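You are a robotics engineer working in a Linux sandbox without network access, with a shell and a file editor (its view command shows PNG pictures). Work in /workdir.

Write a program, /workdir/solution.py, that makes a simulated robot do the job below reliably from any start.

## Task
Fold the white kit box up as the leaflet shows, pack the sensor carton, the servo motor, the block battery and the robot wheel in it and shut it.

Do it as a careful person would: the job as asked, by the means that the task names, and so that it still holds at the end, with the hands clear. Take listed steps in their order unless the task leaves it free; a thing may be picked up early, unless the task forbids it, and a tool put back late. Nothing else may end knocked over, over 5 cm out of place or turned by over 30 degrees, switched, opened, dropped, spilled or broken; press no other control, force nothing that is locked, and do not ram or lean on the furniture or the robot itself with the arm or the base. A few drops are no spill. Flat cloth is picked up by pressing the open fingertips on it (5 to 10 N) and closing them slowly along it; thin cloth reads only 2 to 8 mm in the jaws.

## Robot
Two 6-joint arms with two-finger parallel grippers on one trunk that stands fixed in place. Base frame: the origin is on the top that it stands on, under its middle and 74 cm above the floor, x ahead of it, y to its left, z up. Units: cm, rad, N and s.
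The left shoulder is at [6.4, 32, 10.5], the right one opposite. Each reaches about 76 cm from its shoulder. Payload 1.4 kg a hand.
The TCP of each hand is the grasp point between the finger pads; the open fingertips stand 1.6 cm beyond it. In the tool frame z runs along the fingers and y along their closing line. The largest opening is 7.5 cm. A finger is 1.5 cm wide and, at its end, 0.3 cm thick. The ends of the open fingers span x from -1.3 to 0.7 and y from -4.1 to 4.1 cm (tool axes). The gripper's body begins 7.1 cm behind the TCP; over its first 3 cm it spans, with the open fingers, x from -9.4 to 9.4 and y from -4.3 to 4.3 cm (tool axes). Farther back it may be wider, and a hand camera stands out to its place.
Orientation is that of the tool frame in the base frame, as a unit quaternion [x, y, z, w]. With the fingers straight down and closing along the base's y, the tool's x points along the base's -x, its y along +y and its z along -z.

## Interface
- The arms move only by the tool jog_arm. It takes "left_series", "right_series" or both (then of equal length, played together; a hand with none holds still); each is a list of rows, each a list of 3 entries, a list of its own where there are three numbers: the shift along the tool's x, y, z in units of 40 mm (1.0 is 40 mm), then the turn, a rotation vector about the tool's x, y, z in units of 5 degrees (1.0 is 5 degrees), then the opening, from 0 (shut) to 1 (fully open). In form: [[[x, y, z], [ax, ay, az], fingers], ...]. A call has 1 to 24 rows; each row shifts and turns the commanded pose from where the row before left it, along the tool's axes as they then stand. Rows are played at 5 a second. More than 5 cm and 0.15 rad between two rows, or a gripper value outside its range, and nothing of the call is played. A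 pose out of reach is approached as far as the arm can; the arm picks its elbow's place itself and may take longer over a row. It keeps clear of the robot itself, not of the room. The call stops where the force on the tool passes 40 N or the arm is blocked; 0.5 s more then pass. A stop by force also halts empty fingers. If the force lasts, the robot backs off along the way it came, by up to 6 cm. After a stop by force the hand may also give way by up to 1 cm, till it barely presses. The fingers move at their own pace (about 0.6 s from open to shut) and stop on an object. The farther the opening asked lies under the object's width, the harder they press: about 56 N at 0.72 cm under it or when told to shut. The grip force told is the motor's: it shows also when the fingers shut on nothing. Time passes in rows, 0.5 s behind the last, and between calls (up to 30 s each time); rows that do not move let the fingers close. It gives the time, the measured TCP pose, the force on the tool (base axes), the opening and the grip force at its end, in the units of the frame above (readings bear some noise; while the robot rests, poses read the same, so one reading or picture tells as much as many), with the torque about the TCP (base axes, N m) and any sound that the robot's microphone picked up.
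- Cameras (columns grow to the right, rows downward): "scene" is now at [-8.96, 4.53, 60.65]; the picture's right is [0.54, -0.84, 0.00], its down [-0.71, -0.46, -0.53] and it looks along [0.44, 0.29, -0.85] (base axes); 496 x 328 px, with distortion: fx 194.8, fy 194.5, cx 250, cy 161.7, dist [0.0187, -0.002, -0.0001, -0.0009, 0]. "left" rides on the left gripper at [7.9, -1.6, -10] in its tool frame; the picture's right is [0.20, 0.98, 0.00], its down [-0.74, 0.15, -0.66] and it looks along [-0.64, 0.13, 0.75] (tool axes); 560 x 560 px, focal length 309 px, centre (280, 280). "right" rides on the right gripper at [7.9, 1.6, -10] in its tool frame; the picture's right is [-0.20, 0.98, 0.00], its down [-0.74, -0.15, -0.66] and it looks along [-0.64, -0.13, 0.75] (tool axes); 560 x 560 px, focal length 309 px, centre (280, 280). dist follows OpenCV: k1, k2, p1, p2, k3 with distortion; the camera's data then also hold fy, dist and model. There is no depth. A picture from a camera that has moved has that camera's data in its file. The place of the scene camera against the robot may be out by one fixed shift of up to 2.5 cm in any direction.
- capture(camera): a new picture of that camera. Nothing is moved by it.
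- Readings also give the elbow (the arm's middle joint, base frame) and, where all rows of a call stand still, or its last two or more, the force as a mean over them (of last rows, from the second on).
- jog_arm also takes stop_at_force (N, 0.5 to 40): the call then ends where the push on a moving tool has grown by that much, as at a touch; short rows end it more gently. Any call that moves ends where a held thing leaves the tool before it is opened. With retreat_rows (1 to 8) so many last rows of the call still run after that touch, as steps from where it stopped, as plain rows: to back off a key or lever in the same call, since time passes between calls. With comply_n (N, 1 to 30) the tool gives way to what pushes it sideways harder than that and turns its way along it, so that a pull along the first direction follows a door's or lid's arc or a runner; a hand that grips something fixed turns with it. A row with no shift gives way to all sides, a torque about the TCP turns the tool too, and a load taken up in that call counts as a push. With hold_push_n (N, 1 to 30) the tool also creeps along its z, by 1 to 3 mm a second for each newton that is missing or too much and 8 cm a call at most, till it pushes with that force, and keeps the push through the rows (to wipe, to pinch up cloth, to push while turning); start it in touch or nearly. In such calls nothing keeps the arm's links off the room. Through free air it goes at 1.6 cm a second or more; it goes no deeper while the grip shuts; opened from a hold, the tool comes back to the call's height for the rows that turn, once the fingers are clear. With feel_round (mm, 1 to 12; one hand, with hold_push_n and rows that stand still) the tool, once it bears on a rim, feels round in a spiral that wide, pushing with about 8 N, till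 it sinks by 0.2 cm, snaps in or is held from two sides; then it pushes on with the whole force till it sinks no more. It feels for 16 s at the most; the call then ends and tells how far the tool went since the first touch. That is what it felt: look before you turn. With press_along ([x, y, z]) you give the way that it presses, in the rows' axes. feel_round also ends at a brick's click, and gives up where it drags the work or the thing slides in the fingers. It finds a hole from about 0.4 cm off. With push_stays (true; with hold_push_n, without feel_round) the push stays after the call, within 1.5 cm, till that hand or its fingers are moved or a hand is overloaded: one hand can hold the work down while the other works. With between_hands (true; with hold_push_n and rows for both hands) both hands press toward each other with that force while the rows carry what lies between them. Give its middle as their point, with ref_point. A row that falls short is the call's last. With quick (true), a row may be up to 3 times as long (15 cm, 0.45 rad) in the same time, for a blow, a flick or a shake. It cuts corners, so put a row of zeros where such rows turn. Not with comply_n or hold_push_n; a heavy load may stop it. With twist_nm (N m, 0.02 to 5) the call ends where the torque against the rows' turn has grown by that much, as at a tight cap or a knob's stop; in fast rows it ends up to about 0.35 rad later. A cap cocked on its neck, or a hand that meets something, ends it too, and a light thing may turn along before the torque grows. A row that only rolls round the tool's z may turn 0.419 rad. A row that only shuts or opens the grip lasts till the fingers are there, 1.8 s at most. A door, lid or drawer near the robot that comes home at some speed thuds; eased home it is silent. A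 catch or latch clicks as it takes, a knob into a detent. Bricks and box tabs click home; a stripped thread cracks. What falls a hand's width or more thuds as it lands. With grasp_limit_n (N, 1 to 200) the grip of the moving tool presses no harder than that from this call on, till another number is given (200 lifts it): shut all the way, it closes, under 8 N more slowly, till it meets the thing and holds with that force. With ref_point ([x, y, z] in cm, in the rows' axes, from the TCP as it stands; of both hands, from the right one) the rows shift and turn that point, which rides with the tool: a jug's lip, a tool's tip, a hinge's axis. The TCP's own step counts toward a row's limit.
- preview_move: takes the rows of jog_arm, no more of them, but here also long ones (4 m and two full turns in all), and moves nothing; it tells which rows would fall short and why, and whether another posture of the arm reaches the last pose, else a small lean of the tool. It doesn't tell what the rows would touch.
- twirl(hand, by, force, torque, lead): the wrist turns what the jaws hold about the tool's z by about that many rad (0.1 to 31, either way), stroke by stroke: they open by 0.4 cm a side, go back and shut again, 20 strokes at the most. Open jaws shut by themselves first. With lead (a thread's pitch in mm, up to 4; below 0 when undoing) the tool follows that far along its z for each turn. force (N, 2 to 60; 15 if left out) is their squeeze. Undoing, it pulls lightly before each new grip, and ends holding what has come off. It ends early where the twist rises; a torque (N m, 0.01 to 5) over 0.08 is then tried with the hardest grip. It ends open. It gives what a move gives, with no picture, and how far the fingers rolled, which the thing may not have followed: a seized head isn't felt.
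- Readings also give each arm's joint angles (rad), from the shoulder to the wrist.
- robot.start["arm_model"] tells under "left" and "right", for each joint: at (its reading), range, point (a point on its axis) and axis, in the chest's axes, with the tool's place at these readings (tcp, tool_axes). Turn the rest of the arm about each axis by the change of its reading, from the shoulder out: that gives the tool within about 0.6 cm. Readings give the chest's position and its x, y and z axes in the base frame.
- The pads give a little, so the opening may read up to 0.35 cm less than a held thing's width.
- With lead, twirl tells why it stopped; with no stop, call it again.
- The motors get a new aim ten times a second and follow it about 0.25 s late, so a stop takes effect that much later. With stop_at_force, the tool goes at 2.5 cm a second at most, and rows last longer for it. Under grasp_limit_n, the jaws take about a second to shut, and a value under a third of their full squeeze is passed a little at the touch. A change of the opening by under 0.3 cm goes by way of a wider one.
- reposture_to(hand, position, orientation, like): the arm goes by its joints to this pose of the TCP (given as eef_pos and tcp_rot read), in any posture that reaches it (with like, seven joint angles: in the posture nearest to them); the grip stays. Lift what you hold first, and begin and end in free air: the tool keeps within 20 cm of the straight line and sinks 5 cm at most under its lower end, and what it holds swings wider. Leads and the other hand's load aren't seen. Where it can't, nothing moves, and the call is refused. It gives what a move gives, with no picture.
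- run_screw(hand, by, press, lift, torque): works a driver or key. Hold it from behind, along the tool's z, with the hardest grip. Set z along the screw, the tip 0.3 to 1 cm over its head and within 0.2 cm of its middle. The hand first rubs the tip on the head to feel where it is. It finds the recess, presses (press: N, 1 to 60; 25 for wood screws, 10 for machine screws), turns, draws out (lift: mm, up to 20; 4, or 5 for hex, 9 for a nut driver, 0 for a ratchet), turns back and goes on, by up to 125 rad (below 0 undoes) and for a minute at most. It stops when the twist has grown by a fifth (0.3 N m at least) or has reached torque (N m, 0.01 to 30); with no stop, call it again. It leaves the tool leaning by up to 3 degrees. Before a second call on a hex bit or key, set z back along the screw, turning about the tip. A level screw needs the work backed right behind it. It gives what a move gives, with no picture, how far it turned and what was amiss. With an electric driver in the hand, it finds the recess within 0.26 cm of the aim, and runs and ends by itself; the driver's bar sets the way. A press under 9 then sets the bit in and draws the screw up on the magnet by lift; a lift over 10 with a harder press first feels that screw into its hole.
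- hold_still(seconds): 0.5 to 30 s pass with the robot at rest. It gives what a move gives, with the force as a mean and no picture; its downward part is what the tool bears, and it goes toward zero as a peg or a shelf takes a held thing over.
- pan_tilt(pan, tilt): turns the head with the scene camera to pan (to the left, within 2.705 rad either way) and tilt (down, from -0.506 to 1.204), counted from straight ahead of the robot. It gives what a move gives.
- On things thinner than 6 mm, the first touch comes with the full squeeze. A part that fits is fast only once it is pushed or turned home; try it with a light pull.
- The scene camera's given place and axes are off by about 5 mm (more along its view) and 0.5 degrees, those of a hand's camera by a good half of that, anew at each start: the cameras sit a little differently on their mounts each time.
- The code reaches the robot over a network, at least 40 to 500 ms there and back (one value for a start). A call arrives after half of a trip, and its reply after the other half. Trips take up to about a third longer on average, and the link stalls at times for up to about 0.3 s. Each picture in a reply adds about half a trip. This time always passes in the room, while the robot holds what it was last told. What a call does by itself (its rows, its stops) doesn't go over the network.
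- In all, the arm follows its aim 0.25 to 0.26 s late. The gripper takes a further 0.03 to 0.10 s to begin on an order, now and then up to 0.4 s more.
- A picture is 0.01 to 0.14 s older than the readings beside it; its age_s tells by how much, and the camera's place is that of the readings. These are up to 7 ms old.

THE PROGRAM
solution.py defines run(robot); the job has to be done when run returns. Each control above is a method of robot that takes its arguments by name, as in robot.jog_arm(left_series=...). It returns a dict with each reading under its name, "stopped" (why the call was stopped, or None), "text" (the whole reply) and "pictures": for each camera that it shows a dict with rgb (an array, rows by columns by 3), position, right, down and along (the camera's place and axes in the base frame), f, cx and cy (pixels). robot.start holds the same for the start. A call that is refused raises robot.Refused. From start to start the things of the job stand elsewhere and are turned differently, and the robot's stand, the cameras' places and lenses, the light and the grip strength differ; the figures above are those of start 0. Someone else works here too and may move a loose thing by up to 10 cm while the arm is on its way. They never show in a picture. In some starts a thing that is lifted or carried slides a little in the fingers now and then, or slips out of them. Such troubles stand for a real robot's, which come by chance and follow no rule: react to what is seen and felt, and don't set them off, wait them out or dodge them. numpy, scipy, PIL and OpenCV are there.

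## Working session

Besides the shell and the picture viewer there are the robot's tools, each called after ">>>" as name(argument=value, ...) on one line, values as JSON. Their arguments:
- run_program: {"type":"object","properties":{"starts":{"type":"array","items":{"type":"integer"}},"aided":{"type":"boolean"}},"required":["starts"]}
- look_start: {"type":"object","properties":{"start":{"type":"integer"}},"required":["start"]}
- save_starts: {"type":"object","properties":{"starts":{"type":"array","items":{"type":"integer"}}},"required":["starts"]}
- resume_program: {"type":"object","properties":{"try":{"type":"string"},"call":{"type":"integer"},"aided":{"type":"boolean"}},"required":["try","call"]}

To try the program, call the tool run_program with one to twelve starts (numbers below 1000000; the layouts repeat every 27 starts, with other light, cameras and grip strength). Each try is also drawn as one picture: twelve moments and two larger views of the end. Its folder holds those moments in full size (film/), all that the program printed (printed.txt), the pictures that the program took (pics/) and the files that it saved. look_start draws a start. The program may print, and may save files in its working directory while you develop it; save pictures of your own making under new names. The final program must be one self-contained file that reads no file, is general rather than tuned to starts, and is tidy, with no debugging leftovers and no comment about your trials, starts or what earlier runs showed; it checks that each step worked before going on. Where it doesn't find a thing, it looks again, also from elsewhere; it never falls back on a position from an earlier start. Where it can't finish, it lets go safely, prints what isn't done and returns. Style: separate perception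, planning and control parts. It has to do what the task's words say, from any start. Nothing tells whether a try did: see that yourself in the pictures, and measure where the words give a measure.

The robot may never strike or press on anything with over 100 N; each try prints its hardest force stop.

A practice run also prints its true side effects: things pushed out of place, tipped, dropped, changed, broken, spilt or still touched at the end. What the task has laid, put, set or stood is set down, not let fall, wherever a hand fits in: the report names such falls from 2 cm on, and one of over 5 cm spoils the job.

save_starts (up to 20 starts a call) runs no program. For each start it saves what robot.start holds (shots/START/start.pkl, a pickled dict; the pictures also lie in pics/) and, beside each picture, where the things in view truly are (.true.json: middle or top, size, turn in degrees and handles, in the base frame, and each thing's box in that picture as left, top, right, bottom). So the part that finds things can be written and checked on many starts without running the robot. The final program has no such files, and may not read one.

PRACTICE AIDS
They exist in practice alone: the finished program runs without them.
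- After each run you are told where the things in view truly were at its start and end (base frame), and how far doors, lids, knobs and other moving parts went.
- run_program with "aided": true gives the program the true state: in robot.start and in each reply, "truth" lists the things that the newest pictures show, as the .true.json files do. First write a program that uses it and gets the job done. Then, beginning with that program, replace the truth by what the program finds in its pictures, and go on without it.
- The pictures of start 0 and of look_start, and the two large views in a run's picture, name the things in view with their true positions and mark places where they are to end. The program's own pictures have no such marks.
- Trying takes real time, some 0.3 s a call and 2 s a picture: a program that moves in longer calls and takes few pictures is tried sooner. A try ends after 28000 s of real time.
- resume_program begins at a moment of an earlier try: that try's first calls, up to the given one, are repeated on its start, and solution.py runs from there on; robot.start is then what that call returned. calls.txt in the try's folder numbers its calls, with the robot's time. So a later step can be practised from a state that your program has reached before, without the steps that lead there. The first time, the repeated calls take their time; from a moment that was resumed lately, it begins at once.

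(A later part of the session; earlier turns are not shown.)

```bash
cd /workdir; wc -l src/*.py dev/*.py exp/f1.py; cat src/c_shapes.py
```

```text
   226 src/a_geometry.py
   354 src/b_track.py
   186 src/c_plan.py
   494 src/c_shapes.py
   204 src/c_zplanner.py
   118 src/d_control.py
   371 src/e_job.py
   124 dev/ctl.py
   127 dev/harness.py
    59 dev/kin.py
    31 exp/f1.py
  2294 total


# ------------------------------------------------------------------------------------------------------
# The hands' paths for each fold, in the box frame. A path is a list of legs, each a list of stops: the
# first leg leads from a hover to just short of the card, the last one away from it.
# ------------------------------------------------------------------------------------------------------

CREASE = 1.7  # N cm that each cm of a crease resists with, once it is bent by ELASTIC degrees
ELASTIC = 14


def level(degrees):
    return np.array([np.cos(np.radians(degrees)), np.sin(np.radians(degrees)), 0])


def hanging(blades, lean=(0, 0, 0)):
    """Tool axes with the fingers down and their blades toward `blades`; the wrist then leans by `lean` degrees."""
    return from_rotvec(np.radians(skew(Z) @ lean)) @ frame(-Z, skew(Z) @ blades)


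def leans(along, across, out):
    """Leans of the wrist along the direction `out` and across it."""
    return [a * out + b * np.cross(Z, out) for a in along for b in across]


def flank(axes, direction, opening, finger):
    """The line along a finger, or along both shut fingers, that leads in this direction.

    Gives its end at the tip, in the tool frame, and its slope toward the tip, in the box frame.
    """
    points = []
    for z, back, thick in FINGER_SECTIONS[:2]:
        half = np.array([(FINGER_FRONT - back) / 2, thick / (1 + abs(finger)), 0])
        rim = half * (direction @ axes)
        middle = np.array([FINGER_FRONT - half[0], finger * (opening + thick) / 2, z])
        points.append(middle + half * rim / np.hypot(np.linalg.norm(rim), 0.1 * half[0]))
    slope = points[0] - points[1]
    return points[0], axes @ slope / slope[2]


def push_on(name, angles, rim, inward, bite, axes, force=0.0, gap=0.0, opening=0.0, finger=0):
    """A finger on the outside of a panel, `bite` past the place `rim` on its edge (as the blank lies flat)."""
    R, t = placement(name, angles)
    outside = -R[:, 2]
    point, slope = flank(axes, -outside, opening, finger)
    off_face = max(slope @ outside, 0)
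    away = unit(outside - slope * off_face / (slope @ slope))
    depth = slope if off_face > 0 else R @ inward + R @ np.cross(inward, Z) * (slope @ R @ np.cross(inward, Z))
    place = R @ [*rim, 0] + t + bite * depth + gap * away
    place[2] = max(place[2], np.clip(0.36 * (R @ [*rim, 0] + t)[2], 0.25, 0.6))
    return Stop(place, axes, opening, point, -force * away)


def tip_on(name, angles, spot, axes, force=0.0, gap=0.0, opening=0.0, finger=0):
    """A fingertip on the outside of a panel, at this spot (as the blank lies flat)."""
    R, t = placement(name, angles)
    return Stop(R @ [*spot, -gap] + t, axes, opening, flank(axes, R[:, 2], opening, finger)[0], force * R[:, 2])


def pinch_on(name, angles, spot, axes, opening=0.0):
    """The fingertips on both faces of a panel, at this spot (as the blank lies flat)."""
    R, t = placement(name, angles)
    return Stop(R @ [*spot, CARD / 2] + t, axes, opening)


def from_above(stop, height):
    return stop.but(place=stop.place * [1, 1, 0] + max(height, stop.place[2] + 1.5) * Z, force=np.zeros(3))


HOLD_SPOTS = {'bottom': ((-4, 0, 2, 4), (-5, 0, 5)), 'front wall': ((9,), (-4, 0, 4)), 'back wall': ((-9,), (-4, 0, 4)),
              'lid': ((-13.5, -17.5, -21), (-4.5, 0, 4.5))}


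@functools.cache
def hold_options(name):
    """Where a hand can press the box down by this panel: places, tool axes, points of the tool, and costs.

    A flat panel is pressed with the fingertips, the top of a standing wall with the sloping backs of the fingers.
    """
    if name in WALLS:
        out, point = name[1] * Y, np.array([-1.2, 0, 0.95])
        spots = [(u, name[1] * HALF_WIDTH, WALL + CARD / 2) for u in (1.5, 3, 4.2)]
        axes = [turn(Y, np.radians(sway)) @ hanging(turn(Z, np.radians(yaw)) @ out, lean * turn(Z, np.radians(yaw)) @ out)
                for lean in (32, 43) for sway in (-20, 0, 20) for yaw in (-40, -20, 0, 20, 40)]
        costs = [1.5 * abs(a[2, 1]) + 0.8 * abs(a[0, 2]) + abs(a[2, 2] + 0.73) for a in axes]
    elif name == 'wall top':
        spots, point = [(HALF_LENGTH - 0.55, v, WALL + 0.5) for v in (-6.5, -5, -3.5, 3.5, 5, 6.5)], np.array([-1.2, 0, 0.95])
        ways = [(level(yaw + half), sway) for half in (0, 180) for yaw in (-60, -45, -25, 0, 25, 45, 60) for sway in (-25, 0, 25)]
        axes = [turn(way, np.radians(sway)) @ hanging(way, (45 if way[0] < 0 else 39) * way) for way, sway in ways]
        costs = [abs(sway) / 60 + 1 - abs(way[0]) for way, sway in ways]
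    else:
        spots, point = list(itertools.product(*HOLD_SPOTS[name], [CARD])), fingertip(0, 0)
        tilts = [0 * X] + [size * level(way) for size in (15, 30, 42) for way in range(0, 360, 30)]
        axes = [hanging(level(yaw), lean) for lean in tilts for yaw in range(0, 360, 45)]
        costs = [0.8 * (1 + a[2, 2]) for a in axes]
    return np.repeat(spots, len(axes), 0), np.tile(axes, (len(spots), 1, 1)), np.tile(point, (len(spots) * len(axes), 1)), np.tile(costs, len(spots))


def way_into(hold):
    """The stops from a hover to a hold."""
    light = hold.but(force=np.zeros(3))
    if hold.place[2] > 1:
        return [light.shifted(1.5 * Z + 4 * np.sign(hold.place[1]) * Y), light.shifted(Z), light, hold]
    return [from_above(light, 6), light.shifted(0.7 * Z), light, hold]


class Task:
    """One piece of work on the box: the options for the working hand, each with a cost, and the path of each.

    `outcome` has the angles that hinges are expected to be left at, with their spreads.
    """

    hold_on, hold_force, options, backed, least_worth, touching, hands = (), 20, (), (), -0.6, BLADE_BALLS, HANDS
    slack, dwell = 0.0, 0

    def __init__(self, angles, name):
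        self.name, self.outcome = name, {}
        self.angles = self.still = dict(angles)
        self.states, self.near, self.facing = [self.angles], np.zeros(3), np.zeros(3)

    def legs(self, *option):
        raise NotImplementedError

    @property
    def after(self):
        return {**self.angles, **{name: angle for name, (angle, _) in self.outcome.items()}}

    def paths(self):
        return [(cost, option, [stop for leg in self.legs(*option) for stop in leg[:-1:3] + leg[-1:]]) for cost, option in self.options]


# Panels with a free edge: a place on the crease, the way out from it, and how far the edge lies.
LEAVES = {'inner wall': ((11.7, 0), X, 4.7), 'flap': ((-23.63, 0), -X, 3.85)}
LEAVES.update({('side', s): ((0, 8.15 * s), s * Y, 4.69) for s in (1, -1)})
LEAVES.update({('wing', s): ((-18.9, 7.72 * s), s * Y, 3.82) for s in (1, -1)})


class EdgeLift(Task):
    """One finger pins the card short of a crease while the other lifts the edge beyond it by friction.

    The squeeze that lifts is bounded by the friction of the pinning finger, which therefore presses hard.
    """

    FIRST_PRESS, PUSH, SPAN = 18, 5, 6.9
    EFFORTS = (25, 18), (27, 20), (26, 14), (28, 24)  # the press and the squeeze, try after try
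    press = EFFORTS[0][0]
    touching, least_worth = 0, 0

    @staticmethod
    def due(angles, name, tries):
        return sum(angles[hinge] for hinge in FRONT_PARTS) < 9 if name == 'inner wall' else angles[name] < 11

    def __init__(self, angles, name):
        super().__init__(angles, name)
        crease, self.out, self.length = LEAVES[name]
        self.hinges = ('wall top', name) if name == 'inner wall' else (name,)
        self.start, self.end = max(sum(angles[hinge] for hinge in self.hinges), 0), 43 if name in WALLS else 53
        self.outcome = {hinge: (0.4 * self.end / len(self.hinges), 9) for hinge in self.hinges}
        self.inset = self.SPAN - self.length
        self.anchor = self.near = np.array([*crease, CARD]) - self.inset * self.out
        self.backed, self.still = [self.anchor + self.SPAN * self.out], {**angles, **{hinge: 0 for hinge in self.hinges}}
        free = 3.5 if name in WALLS or name == 'flap' else 1.6
        self.options = [(abs(sway) / 12 + abs(along) / 30, (finger, sway, along))
                        for finger in (1, -1) for sway in (0, -5, 5, -10, 10) for along in (0, -free, free)]

    def edge(self, angle):
        a = np.radians(angle)
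        return np.array([self.inset + self.length * np.cos(a), self.length * np.sin(a)]) + CARD / 2 * np.array([np.sin(a), -1 - np.cos(a)])

    def legs(self, finger, sway, along):
        def stop(tilt, opening, press=0.0, share=0.0, shut=False):
            axes = turn(self.out, np.radians(sway)) @ frame(self.out * np.sin(tilt) - Z * np.cos(tilt), self.out * finger)
            between_tips = finger * opening * share * Y
            return Stop(self.anchor + along * np.cross(Z, self.out) + axes @ between_tips, axes, spans[-1] - 1.2 if shut else min(opening, FULL_OPENING),
                        fingertip(-finger, opening) + between_tips, -press * Z - self.PUSH * shut * self.out)

        flat = np.arctan2(-CARD, self.edge(self.start)[0])
        bite = self.edge(self.start) @ [-np.sin(flat), np.cos(flat)]
        edges = [self.edge(angle) for angle in np.arange(self.start, self.end + 1, 3)]
        tilts = [np.arctan2(e[1], e[0]) - np.arcsin(bite / np.linalg.norm(e)) for e in edges]
        spans = [e @ [np.cos(tilt), np.sin(tilt)] for e, tilt in zip(edges, tilts)]
        ready, seated, free = stop(flat, FULL_OPENING), flat - 0.012, stop(tilts[-1], FULL_OPENING)
        pinned = stop(seated, FULL_OPENING, self.FIRST_PRESS, 0.15)
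        gripping = [stop(seated, spans[0], press, 0.15, True) for press in np.linspace(self.FIRST_PRESS, self.press, 3)]
        braced = [pinned.but(force=pinned.force - push * self.out) for push in np.arange(1, self.PUSH + 0.1, 0.8)]
        return [[ready.shifted(6 * Z), ready.shifted(0.6 * Z)], through([ready.shifted(0.6 * Z), ready, pinned]) + braced, gripping[:1], gripping[1:],
                gripping[-1:] + [stop(tilt, span, self.press, 0, True) for tilt, span in zip(tilts[1:], spans[1:])],
                [stop(tilts[-1], spans[-1] + more, press) for more, press in ((0.3, 20), (0.7, 15), (1.1, 9), (1.1, 4))] +
                [free.shifted(0.3 * Z), free.shifted(4 * Z)]]


class Overbend(Task):
    """Takes a panel that is off the table far past upright, so that it springs back to about upright."""

    @staticmethod
    def due(angles, name, tries):
        return angles[name] < (70 if name in WALLS else (96 if name == 'flap' else 90) - 2 * max(tries - 2, 0))

    def __init__(self, angles, name):
        super().__init__(angles, name)
        self.end, rest, self.hold_on, self.dwell = (143, 85, ('bottom',), 22) if name in WALLS else (172, 102, ('lid',), 12)
        self.outcome = {name: (rest, 12)}
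        crease, self.out, self.length = LEAVES[name]
        self.width = np.ptp(PANELS[name].outline @ np.cross(self.out, Z)[:2])
        self.near, self.rim = np.array([*crease, 0]), crease + self.length * self.out[:2]
        self.states = [{**angles, name: angle} for angle in np.linspace(angles[name], self.end, 5)]
        scoop = np.interp(angles[name], (12, 45), (28, 15))
        self.options = [(abs(out - scoop) / 40 + abs(across) / 80 + (blades % 180 > 0) / 10, (blades, out, across))
                        for blades in range(0, 181, 45) for out in (8, 18, 28) for across in (-30, -15, 0, 15, 30)]

    def legs(self, blades, out, across):
        def at(angle, **how):
            beside, lean = np.cross(self.out, Z), np.interp(angle, (50, 130), (out, min(out, 15)))
            axes = hanging(turn(Z, np.radians(blades)) @ beside, lean * self.out + across * beside)
            return push_on(self.name, {**self.angles, self.name: angle}, self.rim, -self.out, 1.25, axes, **how)

        start, torque = self.angles[self.name], CREASE * self.width
        levers = (15, 70, 100), (0.6 * self.length, self.length, self.length - 0.9)
        arc = [at(a, force=torque * min(1, 0.25 + (a - start) / max(start, ELASTIC + 0.6 * start)) / np.interp(a, *levers))
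               for a in np.linspace(start, self.end, int((self.end - start) / 8) + 2)]
        back = [at(a, force=torque * share / self.length) for a, share in np.linspace((self.end, 0.7), (85, 0), 6)[1:]]
        touch, clear = at(start), at(70, gap=0.8)
        ready = touch.shifted(2.2 * self.out)
        return [[from_above(ready.shifted(self.out), 7), ready], between(ready, touch, 0.8), arc, back + [clear, from_above(clear, 7)]]


class EarFold(Task):
    """A fingertip sweeps an ear round. It pushes low and leans off the card, so that the side hardly tilts."""

    hold_force, end = 14, 162

    @staticmethod
    def due(angles, name, tries):
        return angles[name] < 68

    def __init__(self, angles, name):
        super().__init__(angles, name)
        self.mirror, side = np.array([1 if name in FRONT_EARS else -1, name[1], 0]), ('side', name[1])
        self.outcome = {name: (84, 12), side: (angles[side], 6)}
        self.states = [{**angles, name: angle} for angle in np.linspace(angles[name], self.end, 6)]
        self.hold_on, self.near = ('bottom', 'back wall' if self.mirror[0] > 0 else 'front wall'), 3 * self.mirror
        self.facing = self.mirror * X
        self.options = [(np.linalg.norm(lean) / 50 + abs(blades) / 200, (blades, lean))
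                        for blades in (0, 15, -15) for lean in leans((-10, 5, 20), (-15, 0, 15), X)]

    def legs(self, blades, lean):
        def at(angle, **how):
            angles, toward, leaning = {**self.angles, self.name: angle}, level(blades) * self.mirror, lean * self.mirror
            outside = -placement(self.name, angles)[0][:, 2]
            overhang = np.degrees(np.arctan(flank(hanging(toward, leaning), -outside, 0, 0)[1] @ outside))
            leaning = leaning + max(0, overhang + np.interp(angle, (50, 90, 140), (6, -6, 2))) * unit(outside * [1, 1, 0])
            return tip_on(self.name, angles, (10.8, 8.85) * self.mirror[:2], hanging(toward, leaning), **how)

        start, rest = self.angles[self.name], max(self.end / 2, self.angles[self.name])
        arc = [at(a, force=a / 60) for a in np.linspace(start, self.end, int((self.end - start) / 9) + 2)]
        ready, clear = at(start, gap=1.3), at(rest - 10, gap=0.6)
        return [[from_above(ready, 7), ready], arc, [at(a) for a in np.linspace(self.end - 10, rest, 7)] + [clear, from_above(clear, 7)]]


class FrontRoll(Task):
    """Rolls front wall, wall top and inner wall up over the ears, and squeezes them into a double wall.

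    Once the front wall stands, one finger pushes the inner wall over and down while the other comes to back the front wall.
    """

    hold_on, hold_force = ('bottom',), 22
    options = [(abs(v) / 8 + abs(across) / 60 + abs(out - 25) / 30, (blades, v, out, across))
               for blades in (1, -1) for v in (-2, 0, 2) for out in (20, 28) for across in (-40, -30, -15, 0, 15, 30, 40)]
    # The leading fingertip's u and z, the share of the lean that is left, the opening, and the push along u and z.
    OVER_AND_DOWN = ((5.6, 7.5, 1, 4.4, -4, -1.5), (4.8, 7.0, 1, 4.2, -3.5, -4), (4.2, 6.3, 1, 3.6, -3, -5.5), (3.8, 5.3, 1, 3.5, -2, -7),
                     (3.7, 4.2, 0.9, 3.8, -1.5, -8), (4.0, 3.1, 0.5, 3.2, -0.5, -7), (4.7, 2.2, 0.1, 2.2, 0, -3))

    @staticmethod
    def due(angles, name, tries):
        return min(angles[hinge] for hinge in FRONT_PARTS) < 65

    def __init__(self, angles, name):
        super().__init__(angles, name)
        self.outcome = dict.fromkeys(FRONT_PARTS, (90, 3))
        self.states, self.near = [self.raised(wall) for wall in np.linspace(angles['front wall'], 90, 5)], np.array([-4, 0, 0])

    def raised(self, wall):
        give = min((wall - self.angles['front wall']) / 2, 8)
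        return {**self.angles, 'front wall': wall, **{name: self.angles[name] + give for name in FRONT_PARTS[1:]}}

    def legs(self, blades, v, out, across):
        def axes(share):
            return hanging(blades * Y, share * out * X + across * Y)

        def at(wall, **how):
            return push_on('inner wall', self.raised(wall), (16.4, v), -X, np.interp(wall, (10, 50), (1.3, 2)), axes(1),
                           opening=np.interp(wall, (20, 60), (0, 4.4)), finger=finger, **how)

        finger, start = -int(np.sign(axes(1)[0, 1])), self.angles['front wall']
        up = [at(wall, force=np.interp(wall - start, (0, 8, 70), (1.5, 4, 3))) for wall in np.linspace(start, 84, int(abs(84 - start) / 5) + 2)]
        over = [Stop((u, v, z), axes(share), opening, fingertip(finger, opening), (along, 0, down))
                for u, z, share, opening, along, down in self.OVER_AND_DOWN if u < max(up[-1].place[0], 4.75)]
        ready = at(start, gap=2.2)
        return [[from_above(ready, 7), ready], [at(start, gap=1.1)] + up + through(up[-1:] + over, 0.6),
                [FrontLatch.pinch(blades, v, across)] * 3]


class FrontLatch(Task):
    """One hand keeps the double wall together while the other presses its top down, till the tabs catch."""

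    hold_on, hold_force = ('wall top',), 26

    def __init__(self, angles, hand, blades, v, across):
        super().__init__({**angles, **dict.fromkeys(FRONT_PARTS, 90)}, 'wall top')
        self.still, self.near, self.hands = {}, HALF_LENGTH * X, (hand,)
        self.options = [(abs(lean - across) / 80, (blades, v, lean)) for lean in (-40, -30, -15, 0, 15, 30, 40)]

    @staticmethod
    def pinch(blades, v, across):
        return Stop([HALF_LENGTH - 0.36, v, 2.2], hanging(blades * Y, across * Y), 0.0)

    def legs(self, *option):
        return [[self.pinch(*option)]]


class LidLift(Task):
    """Takes a standing wing between the fingers and lifts the lid by it, so far that it stays off the table.

    Where the hand turns less than the lid does, the wing pivots between the pads.
    """

    hold_on, hold_force = ('bottom',), 22
    options = [((first - last) / 70, (s, first, last)) for s in (1, -1) for first in (-40, -25, -10, 5) for last in {first, -40, -55} if last <= first]

    @staticmethod
    def due(angles, name, tries):
        return angles['back wall'] < 11

    def __init__(self, angles, name):
        super().__init__(angles, name)
        self.near, self.outcome = np.array([-3, 0, 0]), {'back wall': (20, 8), 'lid': (1, 5)}
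        self.states = [{**angles, 'back wall': wall, 'lid': lid} for wall, lid in np.linspace((angles['back wall'], angles['lid']), (48, 7), 11)]

    def legs(self, s, first, last):
        stops, bend = [], {('wing', s): np.clip(self.angles['wing', s], 90, 105)}
        for angles, lean in zip(self.states, np.radians(np.linspace(first, last, len(self.states)))):
            wing = placement(('wing', s), {**angles, **bend})[0]
            axes = frame(wing @ [-np.sin(lean), -s * np.cos(lean), 0], -s * wing[:, 2])
            lift = placement('lid', angles)[0][:, 2] * min(len(stops), 2.5)
            stops.append(pinch_on(('wing', s), {**angles, **bend}, (-18.5, 9.2 * s), axes).but(force=lift))
        ready, rest = stops[0].but(opening=3.0), stops[4].but(force=np.zeros(3))
        free = rest.but(opening=3.0)
        return [[from_above(ready, 7), ready], stops[:1] * 2, stops, stops[-2:4:-1] + [rest, free, free, free.backed(5)]]


class LidSwing(Task):
    """A finger behind the lid brings the back wall upright and swings the lid on, till both have turned by `end`.

    It pushes upward as much as it can: a level push would bend the lid's crease before that of the back wall.
    """

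    HELD_TILL = 138
    hold_on, dwell = ('bottom',), 6
    options = [(abs(v) / 10 + abs(across) / 60 + abs(out - 42) / 50 + (blades % 180 > 0) / 5, (blades, v, out, across))
               for blades in range(0, 181, 45) for v in (-4, 0, 4) for out in (30, 42) for across in (-35, -18, 0, 18, 35)]

    @staticmethod
    def due(angles, name, tries):
        return angles['back wall'] < 33

    def __init__(self, angles, name, end=106):
        super().__init__(angles, name)
        self.outcome = {'back wall': (45, 10), 'lid': (3, 8)}
        self.start, self.end, self.near = angles['back wall'] + angles['lid'], end, np.array([-2, 0, 0])
        self.states = [self.swung(total) for total in np.linspace(self.start, min(end, self.HELD_TILL), 8)]

    def swung(self, total):
        wall = min(total - self.angles['lid'] - min((total - self.start) / 2, 8), 90)
        return {**self.angles, 'back wall': wall, 'lid': total - wall}

    def at(self, total, option, **how):
        blades, v, out, across = option
        axes = hanging(turn(Z, np.radians(blades)) @ Y, -np.interp(total, (70, 130), (out, 20)) * X + across * Y)
        return push_on('lid', self.swung(total), (-23.63, v), X, np.interp(total, (20, 85, 110, 180), (2.2, 5, 5, 2.5)), axes, **how)

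    def arc(self, start, end, option, **how):
        return [self.at(total, option, **how) for total in np.linspace(start, end, int(abs(end - start) / 4) + 2)]

    def approach(self, option):
        ready = self.at(self.start, option, gap=1.3)
        return [from_above(ready.backed(4), 7), ready.backed(4), ready]

    def legs(self, *option):
        clear = self.at(45, option, gap=1.5)
        return [self.approach(option), self.arc(self.start, self.end, option, force=2),
                self.arc(self.end, 45, option)[1::2] + [clear, clear.backed(5)]]


class LidShut(LidSwing):
    hold_on = WALLS

    @staticmethod
    def due(angles, name, tries):
        return angles['back wall'] + angles['lid'] < 174

    def __init__(self, angles, name):
        super().__init__(angles, name, 180)
        self.outcome = {'back wall': (90, 3), 'lid': (88, 8)}

    def legs(self, *option):
        shut = self.at(180, option, force=8)
        return [self.approach(option), self.arc(self.start, self.HELD_TILL, option, force=2),
                self.arc(self.HELD_TILL, 178, option, force=2)[1:], [self.at(180, option, force=5), shut, shut],
                [self.at(180, option), from_above(shut, 9)]]


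class Slide(Task):
    """Takes a wall between the fingers and slides the box through these poses, given in its own present frame."""

    def __init__(self, angles, poses, walls=(*WALLS, 'front wall')):
        super().__init__(angles, 'box')
        self.poses, self.still = poses, {}
        walls = [name for name in walls if angles[name] > 60]
        self.options = [(abs(lean) / 40 + 0.2 * (name != 'front wall'), (name, blades, lean))
                        for name in walls for blades in (1, -1) for lean in (-30, -15, 0, 15, 30)]

    def legs(self, name, blades, lean):
        along, middle = (Y, (HALF_LENGTH - 0.35) * X) if name == 'front wall' else (X, name[1] * (HALF_WIDTH + 0.1) * Y)
        grip = Stop(middle + 2.4 * Z - blades * along, hanging(blades * along, lean * along), 0.0)
        way = [grip.seen_from(np.array([u, v, 0.2]), turn(Z, yaw)) for u, v, yaw in self.poses]
        ready, down = grip.but(opening=4.0), way[-1].shifted(-0.2 * Z)
        free = down.but(opening=3.5)
        return [[from_above(ready, 7), ready], [grip, grip], through([grip] + way, 1.5, 0.08) + [down], [free, free, from_above(free, 7)]]


class Square(Slide):
    """Sets a side upright by shutting the fingers on it."""

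    @staticmethod
    def due(angles, name, tries):
        return abs(angles[name] - 90) > (13 if tries else 5)

    def __init__(self, angles, name):
        super().__init__({**angles, name: 90}, np.zeros((1, 3)), [name])
        self.name, self.outcome = name, {name: (87, 4)}


class Part:
    """A part to pack, as last seen: the middle of its underside and its axes, length first, in the base frame."""

    def __init__(self, name, place, yaw):
        self.name, self.place, self.axes = name, np.array(place, float), turn(Z, yaw)
        self.size, self.slot = (np.array(values) for values in PARTS[name])
        self.round = self.size[0] == self.size[1]

    def across(self, yaw):
        return self.size[0] if yaw % 180 else self.size[1]

    def grip(self, yaw, lean):
        """The stop that takes it, in its own frame, with the fingers still open."""
        return Stop(0.45 * Z, hanging(level(yaw), lean * level(yaw)), min(self.across(yaw) + 2.4, FULL_OPENING))

    def corners(self):
        return self.place + (self.size * list(itertools.product((-0.5, 0.5), (-0.5, 0.5), (0, 1)))) @ self.axes.T


class Pack(Task):
    """Sets a part down at its place in the box, with its length across the box."""

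    HEIGHT, touching, least_worth, slack = 7.6, 0, -0.6, 0.6

    def __init__(self, angles, part, hand, grips):
        super().__init__(angles, part.name)
        self.part, self.hands = part, (hand,)
        turns = range(0, 360, 30) if part.round else (90, 270)
        self.options = [(cost + 0.3 * abs(level(yaw + by)[1]), (yaw, lean, by)) for cost, (yaw, lean) in grips for by in turns]

    def legs(self, yaw, lean, by):
        grip = self.part.grip(yaw, lean)
        free = grip.seen_from(np.array([*self.part.slot, CARD]), turn(Z, np.radians(by))).but(opening=self.part.across(yaw) + 0.7)
        down = free.but(opening=free.opening - 1.9)
        return [[from_above(down, self.HEIGHT), down.shifted(1.2 * Z)], through([down.shifted(1.2 * Z), down, down.but(force=-3 * Z)], 0.4),
                [down, free, free, free, from_above(free, self.HEIGHT)]]


# The folds before packing, stage by stage. The panels of one stage may be taken in any order.
STAGES = ((WALLS, (EdgeLift, Overbend)), (('inner wall',), (EdgeLift,)), (FRONT_EARS + BACK_EARS, (EarFold,)), (WALLS, (Square,)),
          (('front wall',), (FrontRoll,)), (LID_EDGES, (EdgeLift, Overbend)), (('back wall',), (LidLift, LidSwing)))


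def agenda(angles, stages, first, tries):
    """The tasks that are left of these stages, beginning with the panel `first`."""
    for names, kinds in stages:
        for name, kind in itertools.product(sorted(names, key=lambda name: name != first), kinds):
            if kind.due(angles, name, tries[name] if names is stages[0][0] else 0):
                task = kind(angles, name)
                angles = task.after
                yield task
```

```bash
cd /workdir; cat src/e_job.py
```

```text
# ======================================================================================================
# The job
# ======================================================================================================

class Failed(Exception):
    pass


PARKED = np.array([-0.1, -0.1, 1.6, 1.2, 1.57, 0])


class Job:
    def __init__(self, robot):
        self.robot, self.estimate = robot, Estimate()
        self.arms, self.room = Arms(robot, self.estimate), Room(self.estimate)
        self.planner = Planner(self.estimate, self.room)
        self.holding, self.carrying, self.parts, self.lifts = {}, {}, {}, collections.Counter()

    @property
    def angles(self):
        return self.estimate.angles

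    def note(self, tag, hand=None):
        pass

    # --- looking ---

    def balls(self, hand):
        return arm_balls(hand, self.arms.joints(hand), self.arms.width(hand))

    def look(self, hand):
        view, q = View(self.robot.capture(camera=hand)['pictures'][hand]), self.arms.joints(hand)
        self.estimate.correct(view, hand, q)
        hide_own_hand(view, *self.arms.pose(hand), self.arms.width(hand))
        view.hide_balls(*self.balls(OTHER[hand]))
        self.view = view
        return self.estimate.fit_box(view, hand, q)

    def survey(self, hand, hinges=()):
        """Looks at the box from where these hinges, and its place, show best."""
        q = self.planner.viewpoint(hand, hinges, self.arms.goal[hand], self.balls(OTHER[hand]))
        if q is not None:
            self.go_to(hand, q, 0.0)
        return self.look(hand)

    # --- moving ---

    def on_box(self, stops):
        return [stop.seen_from(self.estimate.origin, self.estimate.heading) for stop in stops]

    def here(self, hand):
        p, R = self.estimate.true_pose(hand, self.arms.goal[hand])
        heading = self.estimate.heading
        return Stop((p - self.estimate.origin) @ heading, heading.T @ R, self.arms.opening[hand], np.zeros(3))

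    def follow(self, hand, stops, grip_limit=None):
        self.arms.follow({hand: self.on_box(stops)}, grip_limit)

    def glide(self, hand, stops, step=1.5):
        self.follow(hand, through([self.here(hand)] + stops, step))

    def steer(self, hand, stops):
        """Pushes card along an arc of stops. The aim stays just ahead of the hand, and the force grows till the card gives."""
        places, offset, share, at = np.array([stop.place for stop in stops]), np.zeros(3), 1.0, 0
        ahead = unit(np.gradient(places, axis=0))
        for _ in stops:
            part = stops[at + 1:at + 3]
            self.follow(hand, [stop.but(place=stop.place + offset, force=share * stop.force) for stop in part])
            lag, give = (vector @ self.estimate.heading for vector in self.arms.lag_and_give(hand, *self.on_box(part[-1:])))
            errors = places - (part[-1].place - lag)
            at = np.linalg.norm(errors[max(at - 2, 0):at + 6], axis=1).argmin() + max(at - 2, 0)
            self.note('steer %d/%d %.1f %s' % (at, len(stops), share, offset.round(1)), hand)
            if at > len(stops) - 3:
                break
            share = np.clip(share + lag @ ahead[at] / (abs(give @ ahead[at]) + 1), 0.4, 2.2)
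            offset = np.clip(0.9 * offset + 0.7 * (errors[at] - ahead[at] * (errors[at] @ ahead[at])), -1.5, 1.5)
        self.follow(hand, [stops[-1].but(place=stops[-1].place + offset, force=9 * unit(stops[-1].force))] * 2)

    def go_to(self, hand, q, opening):
        self.let_go(hand)
        width, margin = (FULL_OPENING, 3) if hand in self.carrying else (max(opening, self.arms.width(hand)), 2)
        for _ in range(2):
            way = self.room.route(hand, self.arms.goal[hand], q, width, self.balls(OTHER[hand]), margin)
            if way is not None:
                return self.arms.travel(hand, way, opening)
            if OTHER[hand] in self.holding or q is PARKED:
                break
            self.park(OTHER[hand])
        raise Blocked(f'no free way for the {hand} arm')

    def fly(self, hand, stop):
        stop, = self.on_box([stop])
        self.go_to(hand, within_limits(hand, self.estimate.joints_for(hand, stop.tcp, stop.axes)), stop.opening)

    def park(self, hand):
        if np.abs(PARKED - self.arms.goal[hand]).max() > 0.01:
            self.go_to(hand, PARKED, self.arms.opening[hand])

    def hold(self, hand, stop):
        now = self.holding.get(hand)
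        if now is None or not np.allclose(now.tcp, stop.tcp) or not np.allclose(now.axes, stop.axes):
            self.let_go(OTHER[hand])
            self.park(OTHER[hand])
            self.fly(hand, way_into(stop)[0])
            self.glide(hand, way_into(stop)[1:])
        elif not np.allclose(now.force, stop.force):
            self.follow(hand, between(now, stop))
        self.holding[hand] = stop

    def let_go(self, hand):
        stop = self.holding.pop(hand, None)
        if stop is not None:
            self.follow(hand, through(way_into(stop)[::-1], 2))

    def withdraw(self):
        """Gets both hands off the card after a move has gone wrong."""
        for hand in sorted(HANDS, key=lambda hand: hand in self.holding):
            self.holding.pop(hand, None)
            for _ in range(3):
                now, width = self.here(hand), self.arms.width(hand)
                free = now.but(opening=min(width + 2.5, FULL_OPENING) if width > 0.15 and hand not in self.carrying else now.opening)
                try:
                    if now.place[2] < 9:
                        self.follow(hand, [now.but(opening=free.opening)] * 3 + between(free, from_above(free, 9)), 200)
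                    break
                except Blocked:
                    continue
        self.estimate.box_may_have_moved(0.6, 0.04)

    def begin(self, task):
        """Picks a hand and an option for a task, sets the other hand, and brings the first one to the card."""
        worth, choice = self.planner.choose(task)
        if choice is None:
            raise Failed('the hands do not reach it')
        hand, option, hold = choice
        self.choice = worth, hand, option
        if hold is None:
            self.let_go(hand)
            self.park(OTHER[hand])
        else:
            self.hold(OTHER[hand], hold)
        approach, *legs = task.legs(*option)
        self.fly(hand, approach[0])
        self.look(hand)
        self.glide(hand, approach)
        self.arms.settle(hand)
        self.note('ready', hand)
        return hand, legs

    def end(self, hand, leave, expected):
        self.follow(hand, leave, 200)
        self.estimate.box_may_have_moved(0.3, 0.01)
        for name, (angle, spread) in expected.items():
            self.estimate.expect(name, angle, spread)
        self.survey(hand, expected)
        self.note('left', hand)

    def slide(self, way):
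        """Slides the box along a way, or along as much of it as one grip allows."""
        for count in np.unique(np.linspace(len(way), 1, 7).astype(int))[::-1]:
            task = Slide(self.angles, way[:count])
            if self.planner.choose(task)[0] > -0.3:
                break
        hand, (grip, carry, leave) = self.begin(task)
        self.follow(hand, grip, 40)
        self.note('gripped', hand)
        self.follow(hand, carry)
        self.follow(hand, leave, 200)
        self.estimate.x[36:] += self.estimate.heading @ task.poses[-1]
        self.estimate.box_may_have_moved(0.6, 0.04)
        self.estimate.expect(self.choice[2][0], 88, 4)
        self.survey(hand)
        self.note('slid', hand)

    def make_room(self, tasks):
        """Slides the box to where the first of these tasks, and as many as can be of the next ones, can be done."""
        if self.planner.worth_at(self.estimate.x[36:], tasks[:1]):
            return
        moves, best = Moves(self.estimate, self.room), (0, None)
        for tried, node in enumerate(itertools.islice(moves.promising(tasks), 60)):
            worths = self.planner.worth_at(moves.poses[node], tasks)
            merit = len(worths) + min(worths, default=0) / 2
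            best = max(best, (merit, node), key=lambda pair: pair[0])
            if best[0] > len(tasks) + 0.25 - tried / 15 and best[1] is not None:
                break
        goal = best[1]
        self.note('goal %s %.1f %d' % (goal and moves.poses[goal] * [1, 1, 57.3], best[0], tried))
        if goal is None:
            raise Failed('there is no place on the table where the hands reach it')
        for _ in range(6):
            self.slide(moves.way_to(goal))
            moves = Moves(self.estimate, self.room)
            if moves.apart(moves.now, moves.poses[goal]) < 1.5:
                return

    # --- folding ---

    def lift_edge(self, task):
        task.press, squeeze = task.EFFORTS[self.lifts[task.name] % len(task.EFFORTS)]
        self.lifts[task.name] += 1
        hand, (down, touch, firm, lift, leave) = self.begin(task)
        self.follow(hand, down)
        self.follow(hand, touch, 10)
        self.follow(hand, firm)
        self.note('touch', hand)
        self.follow(hand, lift, squeeze)
        self.note('lifted', hand)
        self.end(hand, leave, task.outcome)

    def bend(self, task):
        """Follows a task's arc, and keeps the card bent for a while so that it springs back less."""
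        hand, (*closer, arc, leave) = self.begin(task)
        for leg in closer:
            self.follow(hand, leg)
        (self.steer if closer else self.follow)(hand, arc)
        self.note('bent', hand)
        if task.dwell:
            self.arms.wait(task.dwell)
            self.note('held', hand)
        self.end(hand, leave, task.outcome)

    def square(self, task):
        hand, (grip, _, leave) = self.begin(task)
        self.follow(hand, grip * 3, 40)
        self.arms.wait(4)
        self.note('gripped', hand)
        self.end(hand, leave, task.outcome)

    def roll_front(self, task):
        hand, (arc, shut) = self.begin(task)
        (blades, v, _, across), clicks = self.choice[2], self.arms.clicks
        self.follow(hand, arc)
        self.note('bent', hand)
        self.follow(hand, shut * 2, 200)
        self.note('shut', hand)
        pinch = shut[0]
        for _ in range(3):
            if self.arms.clicks > clicks or not 0.6 < self.arms.width(hand) < 1.6:
                break
            pinch = self.latch_front(hand, pinch, FrontLatch(self.angles, hand, blades, v, across))
        latched = self.arms.clicks > clicks
        free = pinch.but(opening=3.0 if latched else FULL_OPENING)
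        self.end(hand, [free] * 3 + between(free, from_above(free, 8), 2),
                 task.outcome if latched else {'front wall': (55, 15), 'wall top': (30, 15), 'inner wall': (65, 15)})

    def latch_front(self, hand, pinch, task):
        """Presses the wall top down with the other hand; the pinch is eased meanwhile, so that the inner wall can sink."""
        other, clicks = OTHER[hand], self.arms.clicks
        self.let_go(other)
        self.park(other)
        choice = self.planner.choose(task)[1]
        if choice is None:
            return pinch
        better, (hover, above, last, press) = task.pinch(*choice[1]), way_into(choice[2])
        if not np.allclose(better.axes, pinch.axes):
            self.follow(hand, [pinch.but(opening=2.0)] * 2 + between(pinch.but(opening=2.0), better.but(opening=2.0), 0.7))
            self.follow(hand, [better] * 3)
        self.holding[hand], eased = better, better.but(opening=self.arms.width(hand) + 0.4)
        self.fly(other, hover)
        self.glide(other, [above])
        self.arms.settle(other)
        self.follow(other, [last])
        self.note('top', other)
        for force in (12, 22, 28):
            press = press.but(force=-force * (Z + 0.2 * X))
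            self.follow(other, between(last, press))
            last = press
            if force > 20:
                rocked = better.but(axes=turn(Y, -0.2) @ better.axes)
                self.follow(hand, [eased] * 3 + [better] * 3)
                self.note('eased', hand)
                if force > 25 and self.arms.clicks < clicks + 2:
                    self.follow(hand, between(better, rocked, 1, 0.04) + [rocked.but(opening=eased.opening)] * 2 + [eased] * 2 + [better] * 3)
                    self.note('rocked', hand)
        self.holding = {other: press}
        self.park(other)
        return better

    def lift_lid(self, task):
        hand, (grip, lift, leave) = self.begin(task)
        self.follow(hand, grip, 15)
        self.follow(hand, lift)
        self.note('bent', hand)
        self.end(hand, leave, task.outcome)

    def shut_lid(self, task):
        hand, (arc, lower, press, leave) = self.begin(task)
        self.follow(hand, arc)
        self.note('bent', hand)
        self.park(OTHER[hand])
        self.note('alone', hand)
        self.follow(hand, lower)
        self.note('lowered', hand)
        self.follow(hand, press)
        self.note('pressed', hand)
        self.end(hand, leave, task.outcome)

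    def perform(self, task):
        actions = {EdgeLift: self.lift_edge, Overbend: self.bend, EarFold: self.bend, Square: self.square,
                   FrontRoll: self.roll_front, LidLift: self.lift_lid, LidSwing: self.bend, LidShut: self.shut_lid}
        actions[type(task)](task)

    def attempt(self, action, *arguments):
        """Does an action; where an arm is stopped on the way, it frees the hands and looks at the box anew."""
        try:
            action(*arguments)
        except Blocked as trouble:
            self.note('BLOCKED ' + str(trouble)[:80])
            self.withdraw()
            self.survey(self.choice[1])

    def fold_stage(self, stages):
        """Does the first of these stages; the later ones count where the box has to be moved."""
        (names, kinds), tries = stages[0], collections.Counter()
        while names_due := [name for name in names if any(kind.due(self.angles, name, tries[name]) for kind in kinds)]:
            plans = [list(itertools.islice(agenda(self.angles, stages, name, tries), 4)) for name in names_due]
            tasks = next((plan for plan in plans if self.planner.worth_at(self.estimate.x[36:], plan[:1])), None)
            name = (tasks or plans[0])[0].name
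            tries[name if tasks else 'moves'] += 1
            if max(tries.values()) > 6 + 2 * len(kinds):
                raise Failed(f'the {name} does not stay folded')
            self.note(f'== {type(tasks[0]).__name__ if tasks else "move"} {name}')
            if tasks:
                self.attempt(self.perform, tasks[0])
            else:
                self.attempt(self.make_room, plans[0])

    # --- packing ---

    def pack(self, name):
        self.let_go('left')
        self.let_go('right')
        part = self.parts[name]
        others = [other for other in self.parts.values() if other is not part]
        tasks = [Pack(self.angles, part, hand, self.planner.grips(hand, part, others)) for hand in HANDS]
        task = max(tasks, key=lambda task: (self.planner.choose(task)[0], len(task.options)))
        if self.planner.choose(task)[1] is None:
            return self.make_room([task])
        self.choice = worth, hand, option = self.planner.choose(task)[0], *self.planner.choose(task)[1][:2]
        self.park(OTHER[hand])
        grip = self.at_part(part, option)
        self.fly(hand, from_above(grip, 9))
        part = self.parts[name] = self.see_part(hand, part)
        grip = self.at_part(part, option)
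        self.glide(hand, [from_above(grip, 5), grip.shifted(2.2 * Z)])
        self.arms.settle(hand)
        self.glide(hand, [grip], 0.7)
        self.note('ready', hand)
        shut = grip.but(opening=part.across(option[0]) - 1.2)
        self.follow(hand, [shut] * 3, 25)
        self.note('taken', hand)
        if abs(self.arms.width(hand) + 0.1 - part.across(option[0])) > 0.5:
            raise Blocked(f'the {name} is not between the fingers')
        self.carrying[hand] = part
        self.glide(hand, [from_above(shut, Pack.HEIGHT)])
        approach, down, leave = task.legs(*option)
        self.fly(hand, approach[0])
        self.look(hand)
        self.glide(hand, approach)
        self.arms.settle(hand)
        self.follow(hand, down)
        self.note('down', hand)
        del self.carrying[hand]
        self.follow(hand, leave[:-1] + between(*leave[-2:], 1.5), 200)
        del self.parts[name]

    def at_part(self, part, option):
        heading = self.estimate.heading
        return part.grip(*option[:2]).seen_from((part.place - self.estimate.origin) @ heading, heading.T @ part.axes)
```

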